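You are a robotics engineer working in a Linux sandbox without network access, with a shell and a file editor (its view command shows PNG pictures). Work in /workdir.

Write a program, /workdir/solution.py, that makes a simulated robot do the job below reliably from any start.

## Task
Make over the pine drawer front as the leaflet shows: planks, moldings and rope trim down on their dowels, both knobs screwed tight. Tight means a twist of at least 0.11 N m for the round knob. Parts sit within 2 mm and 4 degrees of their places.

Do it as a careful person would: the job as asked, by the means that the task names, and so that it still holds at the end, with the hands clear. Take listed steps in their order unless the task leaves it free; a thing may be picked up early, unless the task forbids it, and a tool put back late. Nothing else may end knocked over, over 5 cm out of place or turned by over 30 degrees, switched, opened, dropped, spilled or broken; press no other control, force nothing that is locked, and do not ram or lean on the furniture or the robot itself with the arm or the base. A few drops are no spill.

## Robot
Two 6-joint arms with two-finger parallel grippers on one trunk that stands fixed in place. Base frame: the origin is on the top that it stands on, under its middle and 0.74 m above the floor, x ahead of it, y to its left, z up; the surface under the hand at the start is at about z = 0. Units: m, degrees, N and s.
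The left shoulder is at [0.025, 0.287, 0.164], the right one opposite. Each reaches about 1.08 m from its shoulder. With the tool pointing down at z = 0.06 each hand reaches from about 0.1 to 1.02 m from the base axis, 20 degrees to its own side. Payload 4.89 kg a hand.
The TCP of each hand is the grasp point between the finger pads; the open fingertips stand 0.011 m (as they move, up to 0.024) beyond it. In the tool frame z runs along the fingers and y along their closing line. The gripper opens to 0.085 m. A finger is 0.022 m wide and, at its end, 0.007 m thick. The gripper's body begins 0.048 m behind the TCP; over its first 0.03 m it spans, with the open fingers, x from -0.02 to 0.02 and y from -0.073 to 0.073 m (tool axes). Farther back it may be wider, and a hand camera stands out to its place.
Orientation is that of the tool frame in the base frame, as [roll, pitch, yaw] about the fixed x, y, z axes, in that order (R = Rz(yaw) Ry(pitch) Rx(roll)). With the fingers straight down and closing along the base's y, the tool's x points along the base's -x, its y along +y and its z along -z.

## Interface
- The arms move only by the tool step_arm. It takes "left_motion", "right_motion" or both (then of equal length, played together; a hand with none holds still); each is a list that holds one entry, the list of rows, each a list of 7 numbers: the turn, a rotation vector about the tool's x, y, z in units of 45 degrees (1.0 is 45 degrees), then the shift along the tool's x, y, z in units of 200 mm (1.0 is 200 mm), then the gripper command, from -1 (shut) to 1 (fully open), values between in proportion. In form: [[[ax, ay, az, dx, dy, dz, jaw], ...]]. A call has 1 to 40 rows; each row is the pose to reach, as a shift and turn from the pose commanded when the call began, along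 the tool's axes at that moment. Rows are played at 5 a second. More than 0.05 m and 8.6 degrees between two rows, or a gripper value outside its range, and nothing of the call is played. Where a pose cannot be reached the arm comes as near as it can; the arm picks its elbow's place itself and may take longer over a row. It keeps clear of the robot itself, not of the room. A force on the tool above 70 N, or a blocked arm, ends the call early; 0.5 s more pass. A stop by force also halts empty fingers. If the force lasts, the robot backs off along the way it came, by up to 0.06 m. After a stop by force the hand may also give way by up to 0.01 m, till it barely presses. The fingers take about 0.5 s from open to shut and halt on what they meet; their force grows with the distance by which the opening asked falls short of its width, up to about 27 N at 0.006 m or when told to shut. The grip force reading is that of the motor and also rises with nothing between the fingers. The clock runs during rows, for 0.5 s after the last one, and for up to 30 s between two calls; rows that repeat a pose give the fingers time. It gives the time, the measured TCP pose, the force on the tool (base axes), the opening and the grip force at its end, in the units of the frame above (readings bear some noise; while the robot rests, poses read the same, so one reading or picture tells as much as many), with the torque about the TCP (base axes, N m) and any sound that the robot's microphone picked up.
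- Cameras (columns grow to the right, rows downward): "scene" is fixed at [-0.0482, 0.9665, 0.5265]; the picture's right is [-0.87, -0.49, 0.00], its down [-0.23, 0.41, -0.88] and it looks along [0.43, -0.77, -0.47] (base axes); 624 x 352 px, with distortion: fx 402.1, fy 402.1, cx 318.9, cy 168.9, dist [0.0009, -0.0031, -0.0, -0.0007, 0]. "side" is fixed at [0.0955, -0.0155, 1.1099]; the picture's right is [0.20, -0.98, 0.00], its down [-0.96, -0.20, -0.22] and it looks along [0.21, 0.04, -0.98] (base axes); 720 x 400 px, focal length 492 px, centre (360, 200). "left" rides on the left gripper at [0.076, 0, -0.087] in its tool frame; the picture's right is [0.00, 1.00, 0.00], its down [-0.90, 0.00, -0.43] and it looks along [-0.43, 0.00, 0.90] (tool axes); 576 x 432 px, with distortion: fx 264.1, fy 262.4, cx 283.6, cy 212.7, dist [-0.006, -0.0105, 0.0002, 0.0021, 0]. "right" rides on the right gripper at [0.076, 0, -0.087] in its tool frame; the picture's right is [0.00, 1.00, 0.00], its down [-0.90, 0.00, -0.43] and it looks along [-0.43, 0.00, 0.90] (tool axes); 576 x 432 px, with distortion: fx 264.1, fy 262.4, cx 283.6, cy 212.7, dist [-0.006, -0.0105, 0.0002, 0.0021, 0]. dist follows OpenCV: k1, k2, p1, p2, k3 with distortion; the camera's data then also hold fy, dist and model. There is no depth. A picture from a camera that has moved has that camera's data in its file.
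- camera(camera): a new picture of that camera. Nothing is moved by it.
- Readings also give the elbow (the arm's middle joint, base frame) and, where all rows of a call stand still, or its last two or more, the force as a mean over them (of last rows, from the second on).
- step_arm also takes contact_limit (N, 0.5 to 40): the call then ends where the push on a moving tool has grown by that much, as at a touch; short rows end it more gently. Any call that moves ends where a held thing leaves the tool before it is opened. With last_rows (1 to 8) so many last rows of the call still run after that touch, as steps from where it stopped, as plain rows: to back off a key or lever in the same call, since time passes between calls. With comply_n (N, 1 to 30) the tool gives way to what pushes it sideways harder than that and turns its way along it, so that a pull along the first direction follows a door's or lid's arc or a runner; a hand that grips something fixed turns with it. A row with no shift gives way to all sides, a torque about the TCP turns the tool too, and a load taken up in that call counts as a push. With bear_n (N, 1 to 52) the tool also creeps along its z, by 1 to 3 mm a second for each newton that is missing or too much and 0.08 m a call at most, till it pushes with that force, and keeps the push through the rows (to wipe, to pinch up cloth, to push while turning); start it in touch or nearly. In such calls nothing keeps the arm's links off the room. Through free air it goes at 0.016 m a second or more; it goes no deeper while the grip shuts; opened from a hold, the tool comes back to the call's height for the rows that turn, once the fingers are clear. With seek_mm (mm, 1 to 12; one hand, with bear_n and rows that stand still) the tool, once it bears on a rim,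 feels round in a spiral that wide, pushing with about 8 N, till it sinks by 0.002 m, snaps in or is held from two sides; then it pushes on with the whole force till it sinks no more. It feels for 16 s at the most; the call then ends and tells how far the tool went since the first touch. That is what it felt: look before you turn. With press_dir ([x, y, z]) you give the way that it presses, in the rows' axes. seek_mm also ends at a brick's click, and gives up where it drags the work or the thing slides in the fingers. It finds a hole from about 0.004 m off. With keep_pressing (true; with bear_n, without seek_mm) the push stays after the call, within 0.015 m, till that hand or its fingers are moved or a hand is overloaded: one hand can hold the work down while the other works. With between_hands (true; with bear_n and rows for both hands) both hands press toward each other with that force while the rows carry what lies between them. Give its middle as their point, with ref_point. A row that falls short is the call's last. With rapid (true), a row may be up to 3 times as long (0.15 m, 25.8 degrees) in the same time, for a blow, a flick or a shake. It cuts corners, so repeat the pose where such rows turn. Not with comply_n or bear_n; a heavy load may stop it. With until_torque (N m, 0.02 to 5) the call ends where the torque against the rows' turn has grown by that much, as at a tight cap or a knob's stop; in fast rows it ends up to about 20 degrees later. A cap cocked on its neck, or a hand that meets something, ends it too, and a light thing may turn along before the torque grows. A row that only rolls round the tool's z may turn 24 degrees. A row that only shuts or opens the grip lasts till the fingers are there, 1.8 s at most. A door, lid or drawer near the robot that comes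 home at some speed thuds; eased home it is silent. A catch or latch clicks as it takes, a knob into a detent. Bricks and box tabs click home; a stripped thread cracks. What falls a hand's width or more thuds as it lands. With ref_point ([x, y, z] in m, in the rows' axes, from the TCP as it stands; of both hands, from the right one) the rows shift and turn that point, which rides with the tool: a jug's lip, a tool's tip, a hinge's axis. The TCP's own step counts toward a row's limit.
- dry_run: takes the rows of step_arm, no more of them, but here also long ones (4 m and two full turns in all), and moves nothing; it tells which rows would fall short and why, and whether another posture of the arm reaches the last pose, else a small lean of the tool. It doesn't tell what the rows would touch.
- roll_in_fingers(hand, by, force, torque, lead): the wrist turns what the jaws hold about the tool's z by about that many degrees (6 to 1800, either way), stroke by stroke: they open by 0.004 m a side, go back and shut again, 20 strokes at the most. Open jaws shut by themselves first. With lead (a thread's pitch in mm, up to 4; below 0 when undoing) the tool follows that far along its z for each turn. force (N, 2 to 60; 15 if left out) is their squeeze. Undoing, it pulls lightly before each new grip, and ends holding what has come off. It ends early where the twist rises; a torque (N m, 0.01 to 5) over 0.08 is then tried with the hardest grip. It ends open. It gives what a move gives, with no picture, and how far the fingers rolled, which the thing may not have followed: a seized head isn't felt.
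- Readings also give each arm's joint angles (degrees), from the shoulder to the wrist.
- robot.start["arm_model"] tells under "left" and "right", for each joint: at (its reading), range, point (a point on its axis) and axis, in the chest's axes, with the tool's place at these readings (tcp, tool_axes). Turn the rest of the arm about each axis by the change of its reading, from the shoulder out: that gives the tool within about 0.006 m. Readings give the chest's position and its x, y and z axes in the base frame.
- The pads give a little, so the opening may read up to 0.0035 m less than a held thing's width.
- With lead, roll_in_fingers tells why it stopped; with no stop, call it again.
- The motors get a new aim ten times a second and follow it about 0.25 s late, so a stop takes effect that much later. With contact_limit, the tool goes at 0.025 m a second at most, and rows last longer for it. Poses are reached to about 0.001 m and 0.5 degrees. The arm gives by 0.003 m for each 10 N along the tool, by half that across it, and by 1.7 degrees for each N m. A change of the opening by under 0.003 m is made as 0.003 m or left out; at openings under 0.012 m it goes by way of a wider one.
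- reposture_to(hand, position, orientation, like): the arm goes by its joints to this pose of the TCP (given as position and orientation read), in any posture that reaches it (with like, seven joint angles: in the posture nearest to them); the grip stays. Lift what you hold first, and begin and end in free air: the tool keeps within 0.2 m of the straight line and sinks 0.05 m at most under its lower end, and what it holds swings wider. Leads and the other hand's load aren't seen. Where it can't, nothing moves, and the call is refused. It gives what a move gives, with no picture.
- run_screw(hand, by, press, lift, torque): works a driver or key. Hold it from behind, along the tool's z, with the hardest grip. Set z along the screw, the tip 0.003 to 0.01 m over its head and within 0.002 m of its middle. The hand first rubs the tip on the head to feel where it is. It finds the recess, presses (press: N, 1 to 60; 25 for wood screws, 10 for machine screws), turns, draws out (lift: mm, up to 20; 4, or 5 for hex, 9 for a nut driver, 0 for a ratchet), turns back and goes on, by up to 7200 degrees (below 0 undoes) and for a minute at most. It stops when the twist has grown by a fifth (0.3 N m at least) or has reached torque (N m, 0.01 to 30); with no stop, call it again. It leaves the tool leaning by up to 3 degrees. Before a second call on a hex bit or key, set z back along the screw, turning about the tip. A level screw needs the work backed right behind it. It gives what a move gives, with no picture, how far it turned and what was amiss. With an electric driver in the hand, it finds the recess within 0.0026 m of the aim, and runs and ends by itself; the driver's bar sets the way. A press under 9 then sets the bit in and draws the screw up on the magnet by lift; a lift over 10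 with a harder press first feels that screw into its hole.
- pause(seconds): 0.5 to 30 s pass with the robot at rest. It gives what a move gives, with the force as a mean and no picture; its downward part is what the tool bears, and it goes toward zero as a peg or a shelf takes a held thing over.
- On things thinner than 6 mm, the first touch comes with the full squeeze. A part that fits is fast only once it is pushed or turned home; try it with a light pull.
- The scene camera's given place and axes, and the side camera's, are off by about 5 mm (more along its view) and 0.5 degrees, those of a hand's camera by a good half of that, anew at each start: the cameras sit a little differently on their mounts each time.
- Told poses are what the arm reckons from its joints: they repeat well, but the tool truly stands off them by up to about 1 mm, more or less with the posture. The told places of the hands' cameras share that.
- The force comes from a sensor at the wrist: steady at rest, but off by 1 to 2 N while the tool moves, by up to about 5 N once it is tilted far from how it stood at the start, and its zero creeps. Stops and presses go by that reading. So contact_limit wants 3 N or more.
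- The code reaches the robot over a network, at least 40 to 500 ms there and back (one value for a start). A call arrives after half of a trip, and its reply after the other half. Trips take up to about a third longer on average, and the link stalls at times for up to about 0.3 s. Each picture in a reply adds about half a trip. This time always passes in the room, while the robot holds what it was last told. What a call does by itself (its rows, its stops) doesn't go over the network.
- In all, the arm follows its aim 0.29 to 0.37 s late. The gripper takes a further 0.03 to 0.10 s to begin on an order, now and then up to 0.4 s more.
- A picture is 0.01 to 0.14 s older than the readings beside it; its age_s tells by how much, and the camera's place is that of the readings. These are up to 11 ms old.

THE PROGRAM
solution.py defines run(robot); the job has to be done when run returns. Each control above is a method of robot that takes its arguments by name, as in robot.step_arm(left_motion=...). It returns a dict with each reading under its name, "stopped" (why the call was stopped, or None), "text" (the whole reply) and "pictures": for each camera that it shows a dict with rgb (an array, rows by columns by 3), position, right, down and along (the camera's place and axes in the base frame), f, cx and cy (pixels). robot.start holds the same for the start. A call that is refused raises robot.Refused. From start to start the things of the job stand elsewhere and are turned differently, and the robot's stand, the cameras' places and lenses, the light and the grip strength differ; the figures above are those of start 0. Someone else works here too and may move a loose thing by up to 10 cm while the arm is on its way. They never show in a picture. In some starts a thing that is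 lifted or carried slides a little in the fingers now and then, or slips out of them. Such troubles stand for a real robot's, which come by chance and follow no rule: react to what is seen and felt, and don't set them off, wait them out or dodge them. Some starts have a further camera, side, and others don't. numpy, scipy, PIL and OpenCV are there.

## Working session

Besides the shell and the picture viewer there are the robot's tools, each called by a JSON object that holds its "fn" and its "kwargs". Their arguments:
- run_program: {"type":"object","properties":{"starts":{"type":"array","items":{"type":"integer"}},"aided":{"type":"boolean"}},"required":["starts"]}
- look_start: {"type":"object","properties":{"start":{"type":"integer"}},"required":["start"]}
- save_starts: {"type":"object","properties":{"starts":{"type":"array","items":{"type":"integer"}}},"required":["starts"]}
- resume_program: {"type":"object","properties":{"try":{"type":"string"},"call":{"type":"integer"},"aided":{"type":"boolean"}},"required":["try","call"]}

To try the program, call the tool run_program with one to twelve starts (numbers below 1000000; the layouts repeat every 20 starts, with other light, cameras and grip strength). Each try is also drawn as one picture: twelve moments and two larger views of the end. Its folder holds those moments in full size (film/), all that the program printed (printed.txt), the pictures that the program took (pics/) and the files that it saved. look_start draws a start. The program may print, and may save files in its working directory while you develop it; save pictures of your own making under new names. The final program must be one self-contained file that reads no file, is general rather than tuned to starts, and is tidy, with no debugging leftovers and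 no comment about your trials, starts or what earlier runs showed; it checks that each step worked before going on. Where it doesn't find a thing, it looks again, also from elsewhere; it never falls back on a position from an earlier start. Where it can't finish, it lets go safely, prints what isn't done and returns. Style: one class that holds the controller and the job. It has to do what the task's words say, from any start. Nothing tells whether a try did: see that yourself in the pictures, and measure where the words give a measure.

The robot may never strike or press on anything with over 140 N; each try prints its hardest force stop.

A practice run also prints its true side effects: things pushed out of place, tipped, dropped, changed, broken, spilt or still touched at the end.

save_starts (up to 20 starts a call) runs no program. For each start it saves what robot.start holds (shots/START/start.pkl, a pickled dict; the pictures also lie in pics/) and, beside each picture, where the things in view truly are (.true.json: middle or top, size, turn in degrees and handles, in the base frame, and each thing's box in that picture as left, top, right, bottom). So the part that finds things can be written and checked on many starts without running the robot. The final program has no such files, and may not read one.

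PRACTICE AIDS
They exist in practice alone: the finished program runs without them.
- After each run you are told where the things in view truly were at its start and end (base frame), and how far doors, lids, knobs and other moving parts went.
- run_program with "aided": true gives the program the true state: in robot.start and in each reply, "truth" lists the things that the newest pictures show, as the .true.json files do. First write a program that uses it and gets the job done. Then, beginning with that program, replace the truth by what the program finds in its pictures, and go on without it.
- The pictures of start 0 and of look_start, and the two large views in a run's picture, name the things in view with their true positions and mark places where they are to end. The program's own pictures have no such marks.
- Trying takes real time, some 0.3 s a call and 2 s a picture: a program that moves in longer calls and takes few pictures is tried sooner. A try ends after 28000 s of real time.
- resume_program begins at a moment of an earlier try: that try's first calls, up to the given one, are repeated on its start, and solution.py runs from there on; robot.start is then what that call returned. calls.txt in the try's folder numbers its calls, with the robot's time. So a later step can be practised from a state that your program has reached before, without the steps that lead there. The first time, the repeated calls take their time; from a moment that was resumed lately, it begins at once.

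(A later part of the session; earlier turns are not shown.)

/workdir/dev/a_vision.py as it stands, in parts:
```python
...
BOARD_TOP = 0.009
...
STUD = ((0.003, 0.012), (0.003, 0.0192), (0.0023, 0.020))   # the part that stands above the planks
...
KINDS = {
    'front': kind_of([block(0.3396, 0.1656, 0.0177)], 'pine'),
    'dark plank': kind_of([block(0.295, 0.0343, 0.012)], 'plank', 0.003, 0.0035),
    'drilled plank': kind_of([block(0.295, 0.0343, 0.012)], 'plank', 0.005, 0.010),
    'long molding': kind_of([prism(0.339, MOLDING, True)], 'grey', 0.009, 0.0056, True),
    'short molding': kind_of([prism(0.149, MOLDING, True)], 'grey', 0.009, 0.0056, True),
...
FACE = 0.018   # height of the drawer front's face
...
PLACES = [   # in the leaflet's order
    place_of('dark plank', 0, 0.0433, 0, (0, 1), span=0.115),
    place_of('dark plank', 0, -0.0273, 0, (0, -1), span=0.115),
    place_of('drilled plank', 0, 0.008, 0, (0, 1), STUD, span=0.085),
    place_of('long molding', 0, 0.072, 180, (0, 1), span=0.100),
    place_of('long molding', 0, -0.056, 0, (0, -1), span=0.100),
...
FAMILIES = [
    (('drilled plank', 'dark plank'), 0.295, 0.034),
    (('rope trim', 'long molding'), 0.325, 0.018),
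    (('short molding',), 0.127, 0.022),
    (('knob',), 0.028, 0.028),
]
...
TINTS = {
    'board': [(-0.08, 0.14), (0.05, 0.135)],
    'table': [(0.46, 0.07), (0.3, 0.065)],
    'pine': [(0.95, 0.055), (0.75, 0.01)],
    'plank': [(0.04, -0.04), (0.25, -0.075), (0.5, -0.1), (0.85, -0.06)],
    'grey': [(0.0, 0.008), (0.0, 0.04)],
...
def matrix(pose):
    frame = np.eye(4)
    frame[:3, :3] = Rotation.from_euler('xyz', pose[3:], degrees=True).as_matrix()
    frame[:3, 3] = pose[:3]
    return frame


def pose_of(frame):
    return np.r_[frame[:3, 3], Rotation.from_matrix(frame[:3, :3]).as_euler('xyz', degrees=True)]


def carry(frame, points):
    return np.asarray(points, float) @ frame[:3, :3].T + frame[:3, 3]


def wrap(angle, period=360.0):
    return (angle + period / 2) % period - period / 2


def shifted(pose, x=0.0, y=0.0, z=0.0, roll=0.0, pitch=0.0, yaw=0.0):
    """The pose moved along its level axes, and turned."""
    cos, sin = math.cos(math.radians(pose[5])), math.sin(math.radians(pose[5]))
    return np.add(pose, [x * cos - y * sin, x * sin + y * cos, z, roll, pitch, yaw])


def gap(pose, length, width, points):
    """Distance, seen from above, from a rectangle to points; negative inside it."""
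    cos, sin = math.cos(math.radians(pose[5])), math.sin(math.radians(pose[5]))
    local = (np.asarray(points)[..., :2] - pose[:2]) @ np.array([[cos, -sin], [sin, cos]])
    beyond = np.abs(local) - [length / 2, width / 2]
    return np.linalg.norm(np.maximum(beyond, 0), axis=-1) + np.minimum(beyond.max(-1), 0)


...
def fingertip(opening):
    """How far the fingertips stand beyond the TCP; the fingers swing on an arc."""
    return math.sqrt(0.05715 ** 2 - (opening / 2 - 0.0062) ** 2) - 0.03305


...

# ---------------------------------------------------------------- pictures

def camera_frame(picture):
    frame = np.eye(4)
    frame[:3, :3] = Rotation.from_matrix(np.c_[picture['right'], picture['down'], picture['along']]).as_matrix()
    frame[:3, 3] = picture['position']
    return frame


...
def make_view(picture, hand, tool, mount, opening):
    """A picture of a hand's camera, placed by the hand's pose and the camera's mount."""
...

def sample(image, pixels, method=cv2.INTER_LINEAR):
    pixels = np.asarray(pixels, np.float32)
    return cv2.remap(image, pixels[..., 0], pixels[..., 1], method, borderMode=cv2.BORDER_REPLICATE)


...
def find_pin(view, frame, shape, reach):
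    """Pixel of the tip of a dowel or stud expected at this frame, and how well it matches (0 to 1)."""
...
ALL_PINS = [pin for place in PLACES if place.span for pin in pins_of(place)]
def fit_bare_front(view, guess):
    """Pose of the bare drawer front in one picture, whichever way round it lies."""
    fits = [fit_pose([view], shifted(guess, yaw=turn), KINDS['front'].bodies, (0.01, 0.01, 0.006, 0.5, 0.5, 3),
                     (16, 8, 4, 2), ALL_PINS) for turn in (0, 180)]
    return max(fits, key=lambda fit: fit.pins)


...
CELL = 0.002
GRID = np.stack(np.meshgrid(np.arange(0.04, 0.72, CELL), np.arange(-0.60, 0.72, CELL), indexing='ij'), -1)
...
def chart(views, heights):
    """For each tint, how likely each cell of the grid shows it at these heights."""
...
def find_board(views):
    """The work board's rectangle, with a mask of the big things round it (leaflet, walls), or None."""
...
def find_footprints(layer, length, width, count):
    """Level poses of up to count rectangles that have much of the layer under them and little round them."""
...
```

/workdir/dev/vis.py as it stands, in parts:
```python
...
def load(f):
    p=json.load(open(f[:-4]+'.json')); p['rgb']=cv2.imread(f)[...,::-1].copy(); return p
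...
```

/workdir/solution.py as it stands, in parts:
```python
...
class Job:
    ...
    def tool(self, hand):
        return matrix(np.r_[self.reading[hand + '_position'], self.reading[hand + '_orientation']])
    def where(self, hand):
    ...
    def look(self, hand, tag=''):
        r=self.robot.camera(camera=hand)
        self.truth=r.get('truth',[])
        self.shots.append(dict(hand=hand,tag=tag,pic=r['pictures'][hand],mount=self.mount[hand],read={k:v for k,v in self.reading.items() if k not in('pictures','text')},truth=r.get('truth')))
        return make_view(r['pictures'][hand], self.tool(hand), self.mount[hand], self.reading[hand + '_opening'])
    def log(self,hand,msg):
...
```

```bash
cd /workdir/dev; cat > b_job.py <<'E'


def find_room(clearance, kind, near):
    """The level pose, close to near, that leaves a thing of this kind the most free board round it."""
    spots = []
    for yaw in (0, 90):
        line = np.ones((max(int(0.9 * kind.length / CELL), 1), 1), np.uint8)
        room = np.minimum(cv2.erode(clearance, line.T if yaw else line), kind.width / 2 + 0.03)
        score = room - 0.03 * np.linalg.norm(GRID - near[:2], axis=2)
        cell = np.unravel_index(np.argmax(score), score.shape)
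        spots.append((score[cell], [*GRID[cell], BOARD_TOP, 0, 0, yaw]))
    return np.array(max(spots)[1])


# ---------------------------------------------------------------- the arms

DOWN = np.diag([-1.0, 1.0, -1.0, 1.0])   # from a hand's pose to its tool frame
SIDES = {'left': 1, 'right': -1}
PARKED = {'left': (0.38, 0.50, 0.25, 0, 0, 0), 'right': (0.38, -0.38, 0.25, 0, 0, 0)}
OPEN = 0.085
CAMERA = 0.076   # how far a hand's camera stands behind its TCP
CLEAR = 0.11     # a TCP this high passes over all that is on the board
CARRY = 0.062    # height of a carried bar's underside

SURVEYS = [   # (x, y on the hand's own side, z) of the pictures that chart the board
    [(0.46, 0.36, 0.25), (0.46, 0.10, 0.25), (0.30, 0.10, 0.25), (0.30, 0.36, 0.25)],
    [(0.52, 0.41, 0.31), (0.52, 0.20, 0.31), (0.40, 0.03, 0.28), (0.27, 0.20, 0.28), (0.30, 0.41, 0.28)],
]
SIGHTINGS = [   # (x, y, z, pitch, yaw) over the drawer front, to calibrate a camera
    (0.05, 0, 0.165, 25, 0), (0.02, -0.1, 0.095, 0, 0), (0, -0.07, 0.095, 0, 90),
    (0, 0.07, 0.095, 0, -90), (0.02, 0.1, 0.095, 0, 0),
]
PROBES = [(0, 0), (0.0017, 0), (-0.0017, 0), (0, 0.0013), (0, -0.0013), (0.0034, 0), (-0.0034, 0)]
TIGHT = 0.18     # N m, with a margin over the 0.11 that is asked for
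ATTEMPTS = 7


def heading(hand, pose):
    """The yaw at which the wrist is in the middle of its range, with the hand at this place."""
    reach = np.subtract(pose[:2], [0.06, 0.42 * SIDES[hand]])
    return math.degrees(math.atan2(reach[1], reach[0]) + SIDES[hand] * math.asin(0.133 / max(np.hypot(*reach), 0.14)))


def facing(hand, pose, period=360.0):
    """The level pose with its yaw changed by whole periods, so that the wrist is turned least."""
    middle = heading(hand, pose)
    return np.r_[pose[:3], 0, 0, middle + wrap(pose[5] - middle, period)]


def at_height(pose, z):
    return np.r_[pose[:2], z, pose[3:]]


class Makeover:
    """Controls the hands, one at a time, and does the job. A check that fails raises RuntimeError."""

    def __init__(self, robot):
        self.robot, self.reading = robot, robot.start
        self.told = {hand: np.linalg.inv(self.tool(hand)) @ camera_frame(robot.start['pictures'][hand])
                     for hand in SIDES}
        self.mounts = {}      # calibrated camera mounts
        self.hand = 'right'   # the hand at work; the other is parked
        self.aim, self.opening = self.where(), OPEN
        self.board = self.front = self.clearance = None
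        self.loose = None     # charted parts; None while the chart is out of date
        self.load = None      # the part in the hand
        self.doubted = np.zeros(2)
        self.surveys = 0
        self.seated = []

    # ------------------------------------------------------------ moving

    def tool(self, hand):
        return matrix(np.r_[self.reading[hand + '_position'], self.reading[hand + '_orientation']])

    def where(self):
        pose = pose_of(self.tool(self.hand) @ DOWN)
        return np.r_[pose[:5], facing(self.hand, pose)[5]]

    def move(self, *stops, opening=None, step=0.035, rest=1, **guard):
        """Goes through these poses and rests for some rows. With a contact_limit, tells whether it touched."""
        self.opening = self.opening if opening is None else opening
        path = [self.aim]
        for stop in stops:
            change = np.subtract(stop, path[-1])
            count = math.ceil(max(np.linalg.norm(change[:3]) / step, np.linalg.norm(change[3:]) / 7.5) - 0.01)
            path += list(np.linspace(path[-1], stop, count + 1)[1:])
        path = path[1:] + [path[-1]] * max(rest, len(path) == 1)
        for first in range(0, len(path), 22):
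            back = np.linalg.inv(matrix(self.aim) @ DOWN)
            frames = [back @ matrix(pose) @ DOWN for pose in path[first:first + 22]]
            rows = [np.r_[Rotation.from_matrix(frame[:3, :3]).as_rotvec(degrees=True) / 45, frame[:3, 3] / 0.2,
                          2 * self.opening / OPEN - 1].tolist() for frame in frames]
            self.reading = self.robot.step_arm(**{self.hand + '_motion': [rows]}, **guard)
            self.aim = path[first + len(rows) - 1]
            if self.reading['stopped']:
                self.aim = self.where()
                if guard and 'as much as was asked' in self.reading['stopped']:
                    return True
                raise RuntimeError(self.reading['stopped'])
        error = self.where() - self.aim
        if np.linalg.norm(error[:3]) > 0.006 or np.abs(error[3:]).max() > 3:
            raise RuntimeError('the hand did not get to its goal')
        if stops and not guard:
            self.aim = self.aim + 0.3 * error   # learns the arm's steady offset
        return False

    def settle(self, pose):
        """Goes to a pose exactly; a small hop frees the joints from sticking."""
        self.move(pose)
        for _ in range(4):
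            error = self.where() - pose
            if np.abs(error[:2]).max() < 0.0003 and np.abs(error[3:]).max() < 0.16:
                return
            self.aim = self.aim + 0.5 * error
            self.move(shifted(pose, z=0.003), pose)

    def touch(self, *stops, force=4.5, step=0.002):
        """Goes slowly through these poses till it meets something, and gives the TCP's height."""
        self.move(*stops, step=step, rest=0, contact_limit=force)
        return self.where()[2]

    def travel(self, pose, **options):
        """Goes to a pose over the top of things."""
        level = max(self.aim[2], pose[2], CLEAR)
        self.move(at_height(self.aim, level), at_height(pose, level), pose, **options)

    def use(self, hand):
        if hand != self.hand:
            self.travel(PARKED[self.hand])
            self.hand = hand
            self.aim, self.opening = self.where(), OPEN

    def bring(self, pose):
        """Carries the load to a pose, turning it over the middle of the board, away from the leaflet."""
        start, middle = at_height(self.aim, max(self.aim[2], pose[2])), self.board.pose[0]
        end = at_height(pose, start[2])
        self.move(start, np.r_[middle, start[1:]], np.r_[middle, end[1:]], end, pose, rest=2)

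    # ------------------------------------------------------------ looking

    def look(self, pose=None):
        """A view from where the hand is or from this pose; beyond the board it keeps above the leaning leaflet."""
        if pose is not None:
            beyond = pose[0] - self.board.pose[0] - 0.175 if self.board else 0
            self.travel(at_height(pose, max(pose[2], 0.06 + 1.1 * beyond)), opening=OPEN, rest=2)
        picture = self.robot.camera(camera=self.hand)['pictures'][self.hand]
        return make_view(picture, self.hand, self.tool(self.hand), self.mounts.get(self.hand, self.told[self.hand]),
                         self.reading[self.hand + '_opening'])

    def seated_at(self, place):
        return pose_of(matrix(self.front) @ matrix(place.pose))

    def survey(self):
        """Charts the board with both hands, and finds the drawer front and the loose parts."""
        views = []
        for hand in ('left', 'right'):
            self.use(hand)
            views += [self.look([x, 0.03 + SIDES[hand] * y, z, 0, 0, 0]) for x, y, z in SURVEYS[self.surveys % 2]]
        self.surveys += 1
        self.board = find_board(views) or self.board
        if self.board is None:
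            raise RuntimeError('the work board is not seen')
        tints = chart(views, BOARD_TOP + FACE + 0.006 * bool(self.seated))
        solid = tints['pine'] + bool(self.seated) * (tints['plank'] + tints['grey'])
        fronts = find_footprints(solid * ~self.board.foreign, KINDS['front'].length, KINDS['front'].width, 1)
        if not fronts:
            raise RuntimeError('the drawer front is not seen')
        if self.seated:
            self.front = np.r_[fronts[0][:5], self.front[5] + wrap(fronts[0][5] - self.front[5], 180)]
            self.measure_front(views, 0.01, (10, 6, 3, 2))
        else:
            self.calibrate(fronts[0])
            for view in views:
                view.camera = view.tool @ self.mounts[view.hand]
        self.take_stock(views)

    def calibrate(self, guess):
        """Finds which way round the bare drawer front lies and, by it, how the cameras sit on the hands."""
        across = np.r_[guess[:2], 0, 0, 0, wrap(guess[5] + 90, 180)]
        for hand in [hand for hand in ('right', 'left') if hand not in self.mounts]:
            self.use(hand)
            fits = [fit_bare_front(self.look(shifted(across, x, y, z, 0, pitch, yaw)), guess)
                    for x, y, z, pitch, yaw in SIGHTINGS]
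            mount, guess, share = fit_mount(fits, self.told[hand])
            if share < 0.7:
                raise RuntimeError('the pictures of the drawer front do not agree')
            self.mounts[hand] = mount
        fit = fit_bare_front(self.look(shifted(across, 0.02, 0, 0.15)), guess)
        if fit.pins < 3:
            raise RuntimeError("the drawer front's dowels are not seen")
        self.front = np.r_[fit.pose[:2], BOARD_TOP, 0, 0, fit.pose[5]]

    def measure_front(self, views, spread=0.003, reaches=(8, 4, 2), hiders=()):
        """Brings the drawer front's pose up to date, by its outline and its free pins."""
        bodies = KINDS['front'].bodies + [carry(matrix(place.pose), body) for place in self.seated
                                          for body in KINDS[place.name].bodies]
        fit = fit_pose(views, self.front, bodies, (spread, spread, 0, 0, 0, 300 * spread), reaches, ALL_PINS, hiders)
        if fit.share < 0.5 or fit.doubt[:2].max() > 0.001:
            raise RuntimeError('the drawer front is not where it was')
        self.front = fit.pose

    def take_stock(self, views):
        """Lists the loose parts, also those on top of the drawer front, and charts the free room."""
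        on_front = gap(self.front, KINDS['front'].length, KINDS['front'].width, GRID) < 0
        ground, unexplained = BOARD_TOP + FACE * on_front, 1.0 * ~self.board.foreign
        fixed = {tint: np.zeros(ground.shape, bool) for tint in TINTS}
        for place in self.seated:
            kind, pose = KINDS[place.name], self.seated_at(place)
            under = gap(pose, kind.length, kind.width, GRID) < 0.003
            ground[under] = np.maximum(ground[under], pose[2] + kind.height)
            fixed[kind.tint] |= under
        self.loose = []
        for names, length, width in FAMILIES:
            kind = KINDS[names[-1]]
            count = sum(place.name in names for place in PLACES[len(self.seated):])
            layer = chart(views, ground + 0.75 * kind.height)[kind.tint] * np.where(fixed[kind.tint], 0.45, 1)
            for pose in find_footprints(layer * unexplained, length, width, count):
                pose[2] = ground[gap(pose, length / 3, width / 2, GRID) < 0].max()
                mark = mark_of(views, pose, names[0]) if len(names) > 1 else 0
                self.loose.append(SimpleNamespace(names=names, pose=pose, mark=mark))
                unexplained[gap(pose, kind.length, kind.width, GRID) < 0.002] = 0
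        tints = chart(views, BOARD_TOP + 0.006)
        bare = cv2.blur(tints['board'], (3, 3)) + cv2.blur(tints['table'], (3, 3)) > 0.5
        on_board = gap(self.board.pose, self.board.length, self.board.width, GRID) < 0.02
        self.clearance = CELL * cv2.distanceTransform(np.uint8(bare & on_board & ~on_front), cv2.DIST_L2, 5)

    def inspect(self, charted):
        """Measures a charted part from over both its ends; gives None if it isn't there."""
        kind = KINDS[charted.names[0]]
        over = shifted(facing(self.hand, charted.pose, 180), z=CLEAR - BOARD_TOP)
        reach = max(kind.length / 2 - 0.025, 0.03)
        views = [self.look(shifted(over, CAMERA + side * reach, side * 0.025)) for side in (-1, 1)]
        name = charted.names[0 if len(charted.names) == 1 or mark_of(views, charted.pose, charted.names[0]) > 1 else 1]
        kind = KINDS[name]
        turn = 0 if name == 'knob' else 5
        supported = gap(self.board.pose, self.board.length, self.board.width, charted.pose) < -0.012
        for flat in (True, False) if supported and charted.pose[2] <= BOARD_TOP else (False,):
            spread = (0.02, 0.02, 0, 0, 0, turn) if flat else (0.02, 0.02, 0.006, turn, turn, turn)
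            fits = [fit_pose(views, shifted(charted.pose, yaw=flip), kind.bodies, spread, (14, 8, 4, 2, 2))
                    for flip in (0, 180)[:1 + kind.mitred]]
            fit = max(fits, key=lambda fit: fit.share + fit.ends)
            if fit.share > 0.6 and fit.ends > 0.4:
                return SimpleNamespace(name=name, kind=kind, pose=fit.pose, flat=flat)
        return None

    def find(self, name):
        """Measures charted parts, the likeliest first, till one is of this kind."""
        candidates = [charted for charted in self.loose if name in charted.names]
        for charted in sorted(candidates, key=lambda each: each.mark * (-1 if name == each.names[0] else 1)):
            self.use('left' if charted.pose[1] > self.board.pose[1] + 0.12 else 'right')
            part = self.inspect(charted)
            if part and part.name == name:
                self.loose = [other for other in self.loose if other is not charted]
                return part
        raise RuntimeError(f'no {name} is found')

    # ------------------------------------------------------------ handling

    def grip_pose(self, part, goal):
        """Where to grip a part, so that the fingers have room and the wrist can turn it to the goal."""
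        kind = part.kind
        pose = shifted(part.pose, z=kind.grip + fingertip(kind.width))
        if part.name == 'knob':
            def room(yaw):
                tips = [shifted(np.r_[pose[:5], yaw], y=side * 0.034) for side in (-1, 1)]
                return min(self.clearance[tuple(np.round((tip[:2] - GRID[0, 0]) / CELL).astype(int))] for tip in tips)
            return facing(self.hand, np.r_[pose[:5], max(range(0, 180, 15), key=room)], 180)
        if not kind.mitred:
            return facing(self.hand, pose, 180)

        def strain(flip):
            return max(abs(wrap(each[5] + flip - heading(self.hand, each))) for each in (pose, goal))
        return facing(self.hand, shifted(pose, yaw=min((0, 180), key=strain)))

    def pick(self, part, goal):
        """Takes a part by its middle and lifts it."""
        kind, pose = part.kind, self.grip_pose(part, goal)
        self.travel(shifted(pose, z=0.045), opening=kind.width + 0.012)
        height = self.touch(pose, step=0.005)
        if height > pose[2] + 0.004:
            raise RuntimeError(f'a finger met something beside the {part.name}')
        self.settle(at_height(pose, max(pose[2], height - 0.0005)))
        self.check_unmoved(part)
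        self.move(opening=kind.width - 0.003 if part.name == 'knob' else 0, rest=4)
        hand = self.where()
        part.offset = carry(np.linalg.inv(matrix(hand)), part.pose[:3]) * [1, 0, 1]
        part.flip = 180 * round((hand[5] - part.pose[5]) / 180)
        self.load = part
        if not kind.width - 0.008 < self.reading[self.hand + '_opening'] < kind.width + 0.003:
            raise RuntimeError(f'the {part.name} is not gripped well')
        if self.move(shifted(self.aim, z=0.012), step=0.003, rest=0, contact_limit=6):
            self.let_go()
            raise RuntimeError(f'the {part.name} is stuck')
        self.move(at_height(self.aim, max(self.aim[2] + 0.02, CARRY - part.offset[2])), step=0.02, rest=2)

    def check_unmoved(self, part):
        """A last look before the fingers shut. A place that was measured twice alike is trusted."""
        spread = (0.004, 0.004, 0, 0, 0, 0) if part.name == 'knob' else (0, 0.004, 0, 0, 0, 2)
        fit = fit_pose([self.look()], part.pose, part.kind.bodies, spread, (16, 8, 4, 2))
        moved = fit.share < 0.4 or np.abs(fit.change[:2]).max() > 0.0012 or abs(fit.change[5]) > 0.5
        if moved and part.flat and np.linalg.norm(self.doubted - part.pose[:2]) > 0.002:
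            self.doubted = part.pose[:2]
            raise RuntimeError(f'the {part.name} has moved')

    def load_pose(self):
        return shifted(shifted(self.where(), *self.load.offset), yaw=-self.load.flip)

    def check_level(self):
        """A bar that droops is not held by its middle."""
        fit = fit_pose([self.look()], self.load_pose(), self.load.kind.bodies, (0, 0.001, 0.002, 0, 4, 1), (12, 6, 3, 2))
        if abs(fit.change[4]) > 3.5:
            raise RuntimeError(f'the {self.load.name} hangs askew')

    def holding(self, pose):
        """The hand's pose that puts its load at this pose."""
        period = 360 if self.load.kind.mitred else 180
        return shifted(facing(self.hand, shifted(pose, yaw=self.load.flip), period), *-self.load.offset)

    def let_go(self):
        self.move(opening=min(self.load.kind.width + 0.008, OPEN), rest=3)
        self.load = None
        self.move(shifted(self.aim, z=0.03))

    def lay_aside(self):
        """Lays the load down where it lay before or, if that was not the bare board, on a free spot."""
        part = self.load
        spot = part.pose if part.flat else find_room(self.clearance, part.kind, part.pose)
        pose = facing(self.hand, self.holding(spot), 180)
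        self.bring(at_height(pose, CARRY + 0.02 * (part.name == 'knob') - part.offset[2]))
        self.touch(shifted(pose, z=-0.008), force=4, step=0.004)
        self.let_go()

    def lower_onto_pins(self, place, goal, entry):
        """Lowers the load till it is less than entry above its seat, feeling round for the holes if need be."""
        tips = FACE + place.pin[2][1] - place.pose[2]
        outward = np.r_[matrix(self.front)[:3, :3] @ place.outward, 0, 0, 0]
        for x, y in PROBES:
            pose = shifted(goal, x, y)
            self.move(at_height(self.aim, max(self.aim[2], goal[2] + tips + 0.011)))
            self.settle(shifted(pose, z=tips + 0.011) + 0.003 * outward)
            if self.touch(shifted(pose, z=tips + 0.0015), shifted(pose, z=-0.002)) < goal[2] + entry:
                return
        raise RuntimeError(f'the {place.name} does not go onto its pins')

    def viewpoint(self, place, pose):
        """This pose of the hand, moved to where its camera sees the place's pins and the drawer front's end."""
        inward = -matrix(self.front)[:3, :3] @ place.outward * (KINDS[place.name].width / 2 + 0.022)
        extent = KINDS['front'].width if place.outward[0] else KINDS['front'].length
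        return shifted(pose, 0.1 - extent / 2) + np.r_[inward, 0, 0, 0]

    def set_bar(self, place):
        """Sets the bar in the hand on its pins, and lets go."""
        self.check_level()
        self.bring(self.viewpoint(place, self.holding(at_height(self.seated_at(place), CARRY))))
        self.measure_front([self.look()], hiders=[carry(matrix(self.load_pose()), self.load.kind.bodies[0])])
        goal = self.holding(self.seated_at(place))
        self.move(at_height(goal, self.aim[2]))
        self.lower_onto_pins(place, goal, self.load.kind.entry)
        self.let_go()

    def set_knob(self, place):
        """Stands the knob in the hand on its stud; gives the hand's pose there."""
        stud = np.r_[self.seated_at(place)[:5], heading(self.hand, self.seated_at(place))]
        self.load.flip = 0
        self.bring(shifted(self.holding(stud), 0.04, z=0.045))
        self.move(shifted(self.holding(stud), 0.04, z=0.02), rest=2)
        view = self.look()
        pixel, match = find_pin(view, matrix(at_height(stud, BOARD_TOP + FACE)), STUD, 6)
        if match < 0.75:
            raise RuntimeError('the stud is not where it was')
        stud[:2] = on_plane(view, pixel, BOARD_TOP + FACE + STUD[2][1])[:2]
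        goal = self.holding(stud)
        beside = goal + shifted(np.r_[0, 0, 0, 0, 0, self.front[5]], 0.025) * [1, 1, 0, 0, 0, 0]
        self.move(at_height(beside, self.aim[2]), shifted(beside, z=0.008))
        height = self.touch(shifted(beside, z=-0.009))
        if height < goal[2] - 0.007:
            raise RuntimeError('the knob has slid in the fingers')
        self.lower_onto_pins(place, at_height(goal, height), 0.0071)
        return at_height(goal, self.aim[2])

    def screw_tight(self, pose, seat):
        """Screws the knob under the hand home, and lets go."""
        self.load, self.opening = None, KINDS['knob'].width + 0.014
        for _ in range(7):
            self.reading = self.robot.roll_in_fingers(hand=self.hand, by=720, force=20, torque=TIGHT, lead=1.0)
            self.aim = self.where()
            if self.reading['stopped']:
                break
            self.settle(at_height(pose, seat + KINDS['knob'].grip + fingertip(KINDS['knob'].width)))
        tight = 'torque asked for' in (self.reading['stopped'] or '')
        self.move(shifted(self.aim, z=0.04))
        if not tight:
            raise RuntimeError('the knob did not come tight')

    def press_home(self, place):
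        """Presses on a part with the shut fingers, and checks that its top is where it belongs."""
        kind = KINDS[place.name]
        top = shifted(facing(self.hand, self.seated_at(place), 180), z=kind.height + fingertip(0))
        reach = place.span + 0.035 * (place.name == 'drilled plank')
        self.travel(shifted(top, -reach, z=0.03), opening=0)
        for _ in range(2):
            heights = []
            for x in sorted({-reach, reach}):
                self.move(shifted(self.aim, z=0.02), shifted(top, x, z=0.02), shifted(top, x, z=0.012))
                heights.append(self.touch(shifted(top, x, z=-0.007), force=5 if place.name == 'knob' else 12) - top[2])
            if np.abs(heights).max() < 0.0018:
                return self.move(shifted(self.aim, z=0.03))
        raise RuntimeError(f'the {place.name} is not down')

    # ------------------------------------------------------------ the job

    def fill(self, place):
        """Finds a part for this place, fits it and checks it."""
        if self.loose is None:
            self.survey()
        part, goal = self.find(place.name), self.seated_at(place)
        miss = np.abs(part.pose[:3] - goal[:3])
        if place.name == 'knob' and miss[:2].max() < 0.003:
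            pose = self.grip_pose(part, goal)
            self.travel(pose, opening=part.kind.width + 0.012)
            self.screw_tight(pose, goal[2])
        elif miss.max() > 0.003:
            self.pick(part, goal)
            if not part.flat:
                raise RuntimeError(f'the {place.name} lay askew and is laid flat first')
            if place.name == 'knob':
                self.screw_tight(self.set_knob(place), goal[2])
            else:
                self.set_bar(place)
        self.press_home(place)
        self.seated.append(place)
        try:
            above = at_height(facing(self.hand, self.seated_at(place), 180), CLEAR)
            self.measure_front([self.look(self.viewpoint(place, above))])
        except RuntimeError:
            self.seated.pop()
            raise

    def recover(self):
        """Frees the hand and raises it; the board is then charted anew."""
        self.loose = None
        for step in (self.unload, self.withdraw):
            try:
                step()
            except (RuntimeError, self.robot.Refused) as trouble:
                print(f'While making way: {trouble}')

    def unload(self):
        if self.load and self.reading[self.hand + '_opening'] > 0.003:
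            self.lay_aside()

    def withdraw(self):
        if self.load:
            self.let_go()
        self.move(at_height(self.aim, max(self.aim[2], CLEAR + 0.02)))

    def run(self):
        for place in PLACES:
            for _ in range(ATTEMPTS):
                try:
                    self.fill(place)
                    break
                except (RuntimeError, self.robot.Refused) as trouble:
                    print(f'{place.name}: {trouble}')
                    self.recover()
            else:
                break
        self.travel(PARKED[self.hand])
        left = [place.name for place in PLACES[len(self.seated):]]
        print('Not done: ' + ', '.join(left) if left else 'The drawer front is made over.')


def run(robot):
    Makeover(robot).run()
E
python3 - <<'E'
s=open('a_vision.py').read()
s=s.replace('''def sample(image, pixels''','''def on_plane(view, pixel, height):
    """The point at this height that a pixel shows."""
    lens = np.array([[view.fx, 0, view.cx], [0, view.fy, view.cy], [0, 0, 1]])
    ray = view.camera[:3, :3] @ np.r_[cv2.undistortPoints(np.array([[pixel]], float), lens, view.dist)[0, 0], 1]
    return view.camera[:3, 3] + ray * (height - view.camera[2, 3]) / ray[2]


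def sample(image, pixels''')
open('a_vision.py','w').write(s)
E
cat > c_log.py <<'E'


# ======================= development logging (not part of the final program)
import pickle as _pickle, time as _time, traceback as _tb
_L = open('log.txt', 'w'); _SHOTS = []; _J = [None]
def _mm(p): return np.round(np.asarray(p, float) * [1e3, 1e3, 1e3, 1, 1, 1], 2).tolist()
def _log(*a):
    print('[%.0f]' % _J[0].reading['time'], *a, file=_L, flush=True)
def _wrap(name, after=None):
    f = getattr(Makeover, name)
    def g(self, *a, **k):
        if after is None: _log('>', name, *[getattr(x, 'name', x if isinstance(x, str) else '') for x in a])
        try: r = f(self, *a, **k)
        except RuntimeError as e:
            if not getattr(e, 'told', 0): e.told = 1; _log('  !!', name, e)
            raise
        if after: after(self, r, *a, **k)
        return r
    setattr(Makeover, name, g)
for _n in 'survey calibrate find pick check_unmoved check_level set_bar set_knob screw_tight press_home lay_aside recover let_go'.split():
    _wrap(_n)
def _after_touch(self, r, *stops, **k):
    h = self.hand; R = self.reading
    _log('  touch', 'above end %.1f' % ((r - stops[-1][2]) * 1e3), 'stopped' if R['stopped'] else 'free', _mm(self.where()), 'off', _mm(self.where() - stops[-1])[:2], R[h + '_wrist_force'], R[h + '_opening'])
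_wrap('touch', _after_touch)
_wrap('take_stock', lambda self, r, v: [_log('  stock', c.names[0], _mm(c.pose), '%.1f' % c.mark) for c in self.loose])
_wrap('inspect', lambda self, r, c: _log('  inspected', r and (r.name, _mm(r.pose), r.flat)))
_wrap('measure_front', lambda self, r, *a, **k: None)
_fit = fit_pose
def fit_pose(views, guess, bodies, spread, *a, **k):
    f = _fit(views, guess, bodies, spread, *a, **k)
    _log('  fit', [getattr(v, 'n', -1) for v in views], 'chg', _mm(f.change), 'doubt', _mm(f.doubt)[:3], 'share %.2f ends %.2f pins %d' % (f.share, f.ends, f.pins))
    _FITS.append(dict(views=[getattr(v, 'n', -1) for v in views], guess=guess, bodies=bodies, spread=spread, a=a, k=k, pose=f.pose))
    return f
_FITS = []
_fm = fit_mount
def fit_mount(fits, told):
    r = _fm(fits, told); _log('  mount', _mm(pose_of(np.linalg.inv(told) @ r[0])), _mm(r[1]), r[2]); return r
_mo = mark_of
def mark_of(*a):
    r = _mo(*a); _log('  mark', a[2], '%.2f' % r); return r
_look = Makeover.look
def _look2(self, *a, **k):
    v = _look(self, *a, **k); v.n = len(_SHOTS) - 1
    _SHOTS[-1].update(hand=self.hand, mount=self.mounts.get(self.hand, self.told[self.hand]), read={k: x for k, x in self.reading.items() if k not in ('pictures', 'text', 'truth')}, seated=len(self.seated), front=self.front)
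    return v
Makeover.look = _look2
class _Robot:
    def __init__(self, r): self.r = r; self.start = r.start; self.Refused = r.Refused; self.calls = 0
    def camera(self, camera):
        self.calls += 1
        o = self.r.camera(camera=camera); p = dict(o['pictures'][camera]); p['png'] = cv2.imencode('.png', p.pop('rgb'))[1]
        _SHOTS.append(dict(pic=p, truth=o.get('truth'), call=self.calls)); return o
    def step_arm(self, **k):
        self.calls += 1
        o = self.r.step_arm(**k)
        for l in o['text'].split('\n'):
            if any(w in l for w in ('sound', 'thud', 'click', 'crack', 'short by', 'heard')): _log('  text', self.calls, l[:200])
        return o
    def roll_in_fingers(self, **k):
        self.calls += 1
        o = self.r.roll_in_fingers(**k); h = k['hand']
        _log('  roll', self.calls, o['stopped'], o.get('fingers rolled'), o[h + '_position'], o[h + '_opening'], [l for l in o['text'].split('\n') if 'sound' in l or 'crack' in l]); return o
def run(robot):
    R = _Robot(robot); j = _J[0] = Makeover(R)
    _f = j.fill
    def fill(place):
        _log('=== fill', place.name, 'call', R.calls, 'shot', len(_SHOTS)); _f(place)
    j.fill = fill
    try: j.run()
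    finally: _pickle.dump((_SHOTS, _FITS), open('shots.pkl', 'wb'))
E
cat > mk.sh <<'E'
#!/bin/bash
cd /workdir/dev
cat a_vision.py b_job.py > final.py
if [ "$1" = final ]; then cp final.py ../solution.py; else cat final.py c_log.py > ../solution.py; fi
python3 -c "import ast;ast.parse(open('../solution.py').read())" && awk 'length>120{print FILENAME": "FNR" long"}' final.py; wc -l final.py
E
chmod +x mk.sh; ./mk.sh; python3 -m pyflakes final.py 2>&1 | head
```

```text
final.py: 817 long
981 final.py
python3.13: No module named pyflakes
```

{"fn": "run_program", "kwargs": {"starts": [1,0,2,3], "aided": true}}

```text
start 1: the program crashed; ended at 462 s after 267 calls; force stops 0; side effects: none; picture: runs/008_start1/film.png
truly, at the start (base frame, m): pine drawer front middle [0.297, 0.081, 0.028], turned -93.0 degrees; long molding middle [0.427, 0.074, 0.018], turned -93.0 degrees; long molding middle [0.481, 0.071, 0.018], turned 87.0 degrees; short molding middle [0.28, -0.138, 0.018], turned 177.0 degrees; short molding middle [0.277, -0.194, 0.018], turned -3.0 degrees; drilled plank middle [0.365, 0.373, 0.015], turned -3.0 degrees; dark plank middle [0.361, 0.306, 0.015], turned -3.0 degrees; dark plank middle [0.368, 0.44, 0.015], turned -3.0 degrees; rope trim middle [0.344, -0.267, 0.017], turned -3.0 degrees; round knob middle [0.415, -0.146, 0.026], turned -93.0 degrees; round knob middle [0.412, -0.208, 0.026], turned -93.0 degrees; drawer front leaflet middle [0.673, 0.071, 0.133], turned -90.0 degrees; drawer front work board middle [0.361, 0.077, 0.005], turned -93.0 degrees
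truly, at the end (base frame, m): pine drawer front middle [0.297, 0.081, 0.028], turned -93.0 degrees; long molding middle [0.24, 0.083, 0.036], turned -93.0 degrees; long molding middle [0.369, 0.077, 0.036], turned 87.0 degrees; short molding middle [0.28, -0.138, 0.018], turned 177.0 degrees; short molding middle [0.313, 0.24, 0.036], turned 177.0 degrees; drilled plank middle [0.304, 0.08, 0.033], turned -93.0 degrees; dark plank middle [0.27, 0.082, 0.033], turned -93.0 degrees; dark plank middle [0.34, 0.078, 0.033], turned -93.0 degrees; rope trim middle [0.344, -0.267, 0.017], turned -3.0 degrees; round knob middle [0.415, -0.146, 0.026], turned -93.0 degrees; round knob middle [0.412, -0.208, 0.026], turned -93.0 degrees
short molding: the hand did not get to its goal
While making way: the hand did not get to its goal
short molding: the hand did not get to its goal
While making way: the hand did not get to its goal
short molding: the hand did not get to its goal
While making way: the hand did not get to its goal
short molding: the hand did not get to its goal
While making way: the hand did not get to its goal
short molding: the hand did not get to its goal
While making way: the hand did not get to its goal
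short molding: the hand did not get to its goal
While making way: the hand did not get to its goal
short molding: the hand did not get to its goal
While making way: the hand did not get to its goal
Traceback (most recent call last):
  File "solution.py", line 1051, in run
    try: j.run()
         ~~~~~^^
  File "solution.py", line 975, in run
    self.travel(PARKED[self.hand])
    ~~~~~~~~~~~^^^^^^^^^^^^^^^^^^^
  File "solution.py", line 632, in travel
    self.move(at_height(self.aim, level), at_height(pose, level), pose, **options)
    ~~~~~~~~~^^^^^^^^^^^^^^^^^^^^^^^^^^^^^^^^^^^^^^^^^^^^^^^^^^^^^^^^^^^^^^^^^^^^^
  File "solution.py", line 609, in move
    raise RuntimeError('the hand did not get to its goal')
RuntimeError: the hand did not get to its goal

start 0: the program crashed; ended at 667 s after 363 calls; force stops 0; side effects: none; picture: runs/008_start0/film.png
truly, at the start (base frame, m): pine drawer front middle [0.298, 0.073, 0.028], turned -89.0 degrees; long molding middle [0.429, 0.076, 0.018], turned -89.0 degrees; long molding middle [0.483, 0.077, 0.018], turned 91.0 degrees; short molding middle [0.298, -0.147, 0.018], turned -179.0 degrees; short molding middle [0.3, -0.203, 0.018], turned 1.0 degrees; drilled plank middle [0.345, 0.369, 0.015], turned 1.0 degrees; dark plank middle [0.346, 0.302, 0.015], turned 1.0 degrees; dark plank middle [0.356, 0.532, 0.014], turned 13.0 degrees; rope trim middle [0.371, -0.271, 0.017], turned 1.0 degrees; round knob middle [0.433, -0.144, 0.026], turned -89.0 degrees; round knob middle [0.435, -0.206, 0.026], turned -89.0 degrees; drawer front leaflet middle [0.678, 0.114, 0.133], turned -89.0 degrees; drawer front work board middle [0.363, 0.074, 0.005], turned -89.0 degrees
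truly, at the end (base frame, m): pine drawer front middle [0.299, 0.073, 0.028], turned -89.0 degrees; long molding middle [0.371, 0.075, 0.036], turned 91.0 degrees; long molding middle [0.242, 0.071, 0.036], turned -89.0 degrees; short molding middle [0.298, -0.147, 0.018], turned -179.0 degrees; short molding middle [0.303, 0.232, 0.036], turned -179.0 degrees; drilled plank middle [0.307, 0.073, 0.033], turned -88.0 degrees; dark plank middle [0.341, 0.074, 0.033], turned -89.0 degrees; dark plank middle [0.271, 0.072, 0.033], turned -89.0 degrees; rope trim middle [0.371, -0.271, 0.017], turned 1.0 degrees; round knob middle [0.433, -0.144, 0.026], turned -89.0 degrees; round knob middle [0.435, -0.206, 0.026], turned -89.0 degrees
dark plank: the hand did not get to its goal
dark plank: no dark plank is found
dark plank: the dark plank lay askew and is laid flat first
short molding: the hand did not get to its goal
While making way: the hand did not get to its goal
short molding: the hand did not get to its goal
While making way: the hand did not get to its goal
short molding: the hand did not get to its goal
While making way: the hand did not get to its goal
short molding: the hand did not get to its goal
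While making way: the hand did not get to its goal
short molding: the hand did not get to its goal
While making way: the hand did not get to its goal
short molding: the hand did not get to its goal
While making way: the hand did not get to its goal
short molding: the hand did not get to its goal
While making way: the hand did not get to its goal
Traceback (most recent call last):
  File "solution.py", line 1051, in run
    try: j.run()
         ~~~~~^^
  File "solution.py", line 975, in run
    self.travel(PARKED[self.hand])
    ~~~~~~~~~~~^^^^^^^^^^^^^^^^^^^
  File "solution.py", line 632, in travel
    self.move(at_height(self.aim, level), at_height(pose, level), pose, **options)
    ~~~~~~~~~^^^^^^^^^^^^^^^^^^^^^^^^^^^^^^^^^^^^^^^^^^^^^^^^^^^^^^^^^^^^^^^^^^^^^
  File "solution.py", line 609, in move
    raise RuntimeError('the hand did not get to its goal')
RuntimeError: the hand did not get to its goal

start 2: the program ran to its end; ended at 986 s after 572 calls; force stops 0; side effects: none; picture: runs/008_start2/film.png
truly, at the start (base frame, m): pine drawer front middle [0.307, 0.055, 0.028], turned 87.0 degrees; long molding middle [0.454, 0.1, 0.018], turned -86.0 degrees; long molding middle [0.506, 0.076, 0.018], turned 90.0 degrees; short molding middle [0.317, -0.144, 0.018], turned -180.0 degrees; short molding middle [0.317, -0.199, 0.018], turned 0.0 degrees; drilled plank middle [0.375, 0.371, 0.015], turned 0.0 degrees; dark plank middle [0.375, 0.304, 0.015], turned 0.0 degrees; dark plank middle [0.375, 0.438, 0.015], turned 0.0 degrees; rope trim middle [0.387, -0.269, 0.017], turned 0.0 degrees; round knob middle [0.452, -0.144, 0.026], turned -90.0 degrees; round knob middle [0.452, -0.206, 0.026], turned -90.0 degrees; drawer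 front leaflet middle [0.682, 0.076, 0.133], turned -90.0 degrees; drawer front work board middle [0.387, 0.076, 0.005], turned -90.0 degrees
truly, at the end (base frame, m): pine drawer front middle [0.307, 0.055, 0.028], turned 87.0 degrees; long molding middle [0.364, 0.053, 0.036], turned 87.0 degrees; long molding middle [0.235, 0.059, 0.036], turned -93.0 degrees; short molding middle [0.317, -0.144, 0.018], turned 180.0 degrees; short molding middle [0.292, -0.103, 0.036], turned -2.0 degrees; drilled plank middle [0.3, 0.056, 0.033], turned -93.0 degrees; dark plank middle [0.334, 0.054, 0.033], turned -93.0 degrees; dark plank middle [0.264, 0.057, 0.033], turned -93.0 degrees; rope trim middle [0.387, -0.269, 0.017], turned 0.0 degrees; round knob middle [0.452, -0.144, 0.026], turned -90.0 degrees; round knob middle [0.452, -0.206, 0.026], turned -90.0 degrees
dark plank: the dark plank lay askew and is laid flat first
dark plank: stopped in row 10 (left hand): the held thing left the tool; the commanded pose is now the measured one
dark plank: the dark plank lay askew and is laid flat first
dark plank: a finger met something beside the dark plank
short molding: a finger met something beside the short molding
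short molding: a finger met something beside the short molding
short molding: a finger met something beside the short molding
short molding: a finger met something beside the short molding
short molding: a finger met something beside the short molding
short molding: a finger met something beside the short molding
short molding: a finger met something beside the short molding
Not done: short molding, rope trim, knob, knob

start 3: the program ran to its end; ended at 927 s after 516 calls; force stops 0; side effects: none; picture: runs/008_start3/film.png
truly, at the start (base frame, m): pine drawer front middle [0.31, 0.02, 0.028], turned -91.0 degrees; long molding middle [0.44, 0.018, 0.018], turned -91.0 degrees; long molding middle [0.507, -0.061, 0.018], turned 94.0 degrees; short molding middle [0.301, -0.2, 0.018], turned 179.0 degrees; short molding middle [0.3, -0.255, 0.018], turned -1.0 degrees; drilled plank middle [0.367, 0.314, 0.015], turned -1.0 degrees; dark plank middle [0.366, 0.247, 0.015], turned -1.0 degrees; dark plank middle [0.368, 0.381, 0.015], turned -1.0 degrees; rope trim middle [0.369, -0.326, 0.017], turned -1.0 degrees; round knob middle [0.436, -0.202, 0.026], turned -91.0 degrees; round knob middle [0.432, -0.28, 0.026], turned -20.0 degrees; drawer front leaflet middle [0.682, 0.01, 0.133], turned -90.0 degrees; drawer front work board middle [0.375, 0.019, 0.005], turned -91.0 degrees
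truly, at the end (base frame, m): pine drawer front middle [0.31, 0.02, 0.028], turned -91.0 degrees; long molding middle [0.382, 0.019, 0.036], turned 89.0 degrees; long molding middle [0.254, 0.021, 0.036], turned -91.0 degrees; short molding middle [0.316, -0.139, 0.036], turned -1.0 degrees; short molding middle [0.32, 0.179, 0.036], turned 179.0 degrees; drilled plank middle [0.318, 0.02, 0.033], turned -91.0 degrees; dark plank middle [0.353, 0.019, 0.033], turned -91.0 degrees; dark plank middle [0.283, 0.021, 0.033], turned -91.0 degrees; rope trim middle [0.356, -0.212, 0.016], turned 44.0 degrees; round knob middle [0.436, -0.202, 0.026], turned -91.0 degrees; round knob middle [0.432, -0.28, 0.026], turned -20.0 degrees; soap dish middle [0.397, 0.865, 0.008], turned 90.0 degrees
rope trim: stopped in row 5 (right hand): the held thing left the tool; the commanded pose is now the measured one
rope trim: the rope trim lay askew and is laid flat first
rope trim: stopped in row 9 (right hand): the held thing left the tool; the commanded pose is now the measured one
rope trim: the rope trim is not gripped well
rope trim: no rope trim is found
rope trim: no rope trim is found
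rope trim: the rope trim is not gripped well
Not done: rope trim, knob, knob
```

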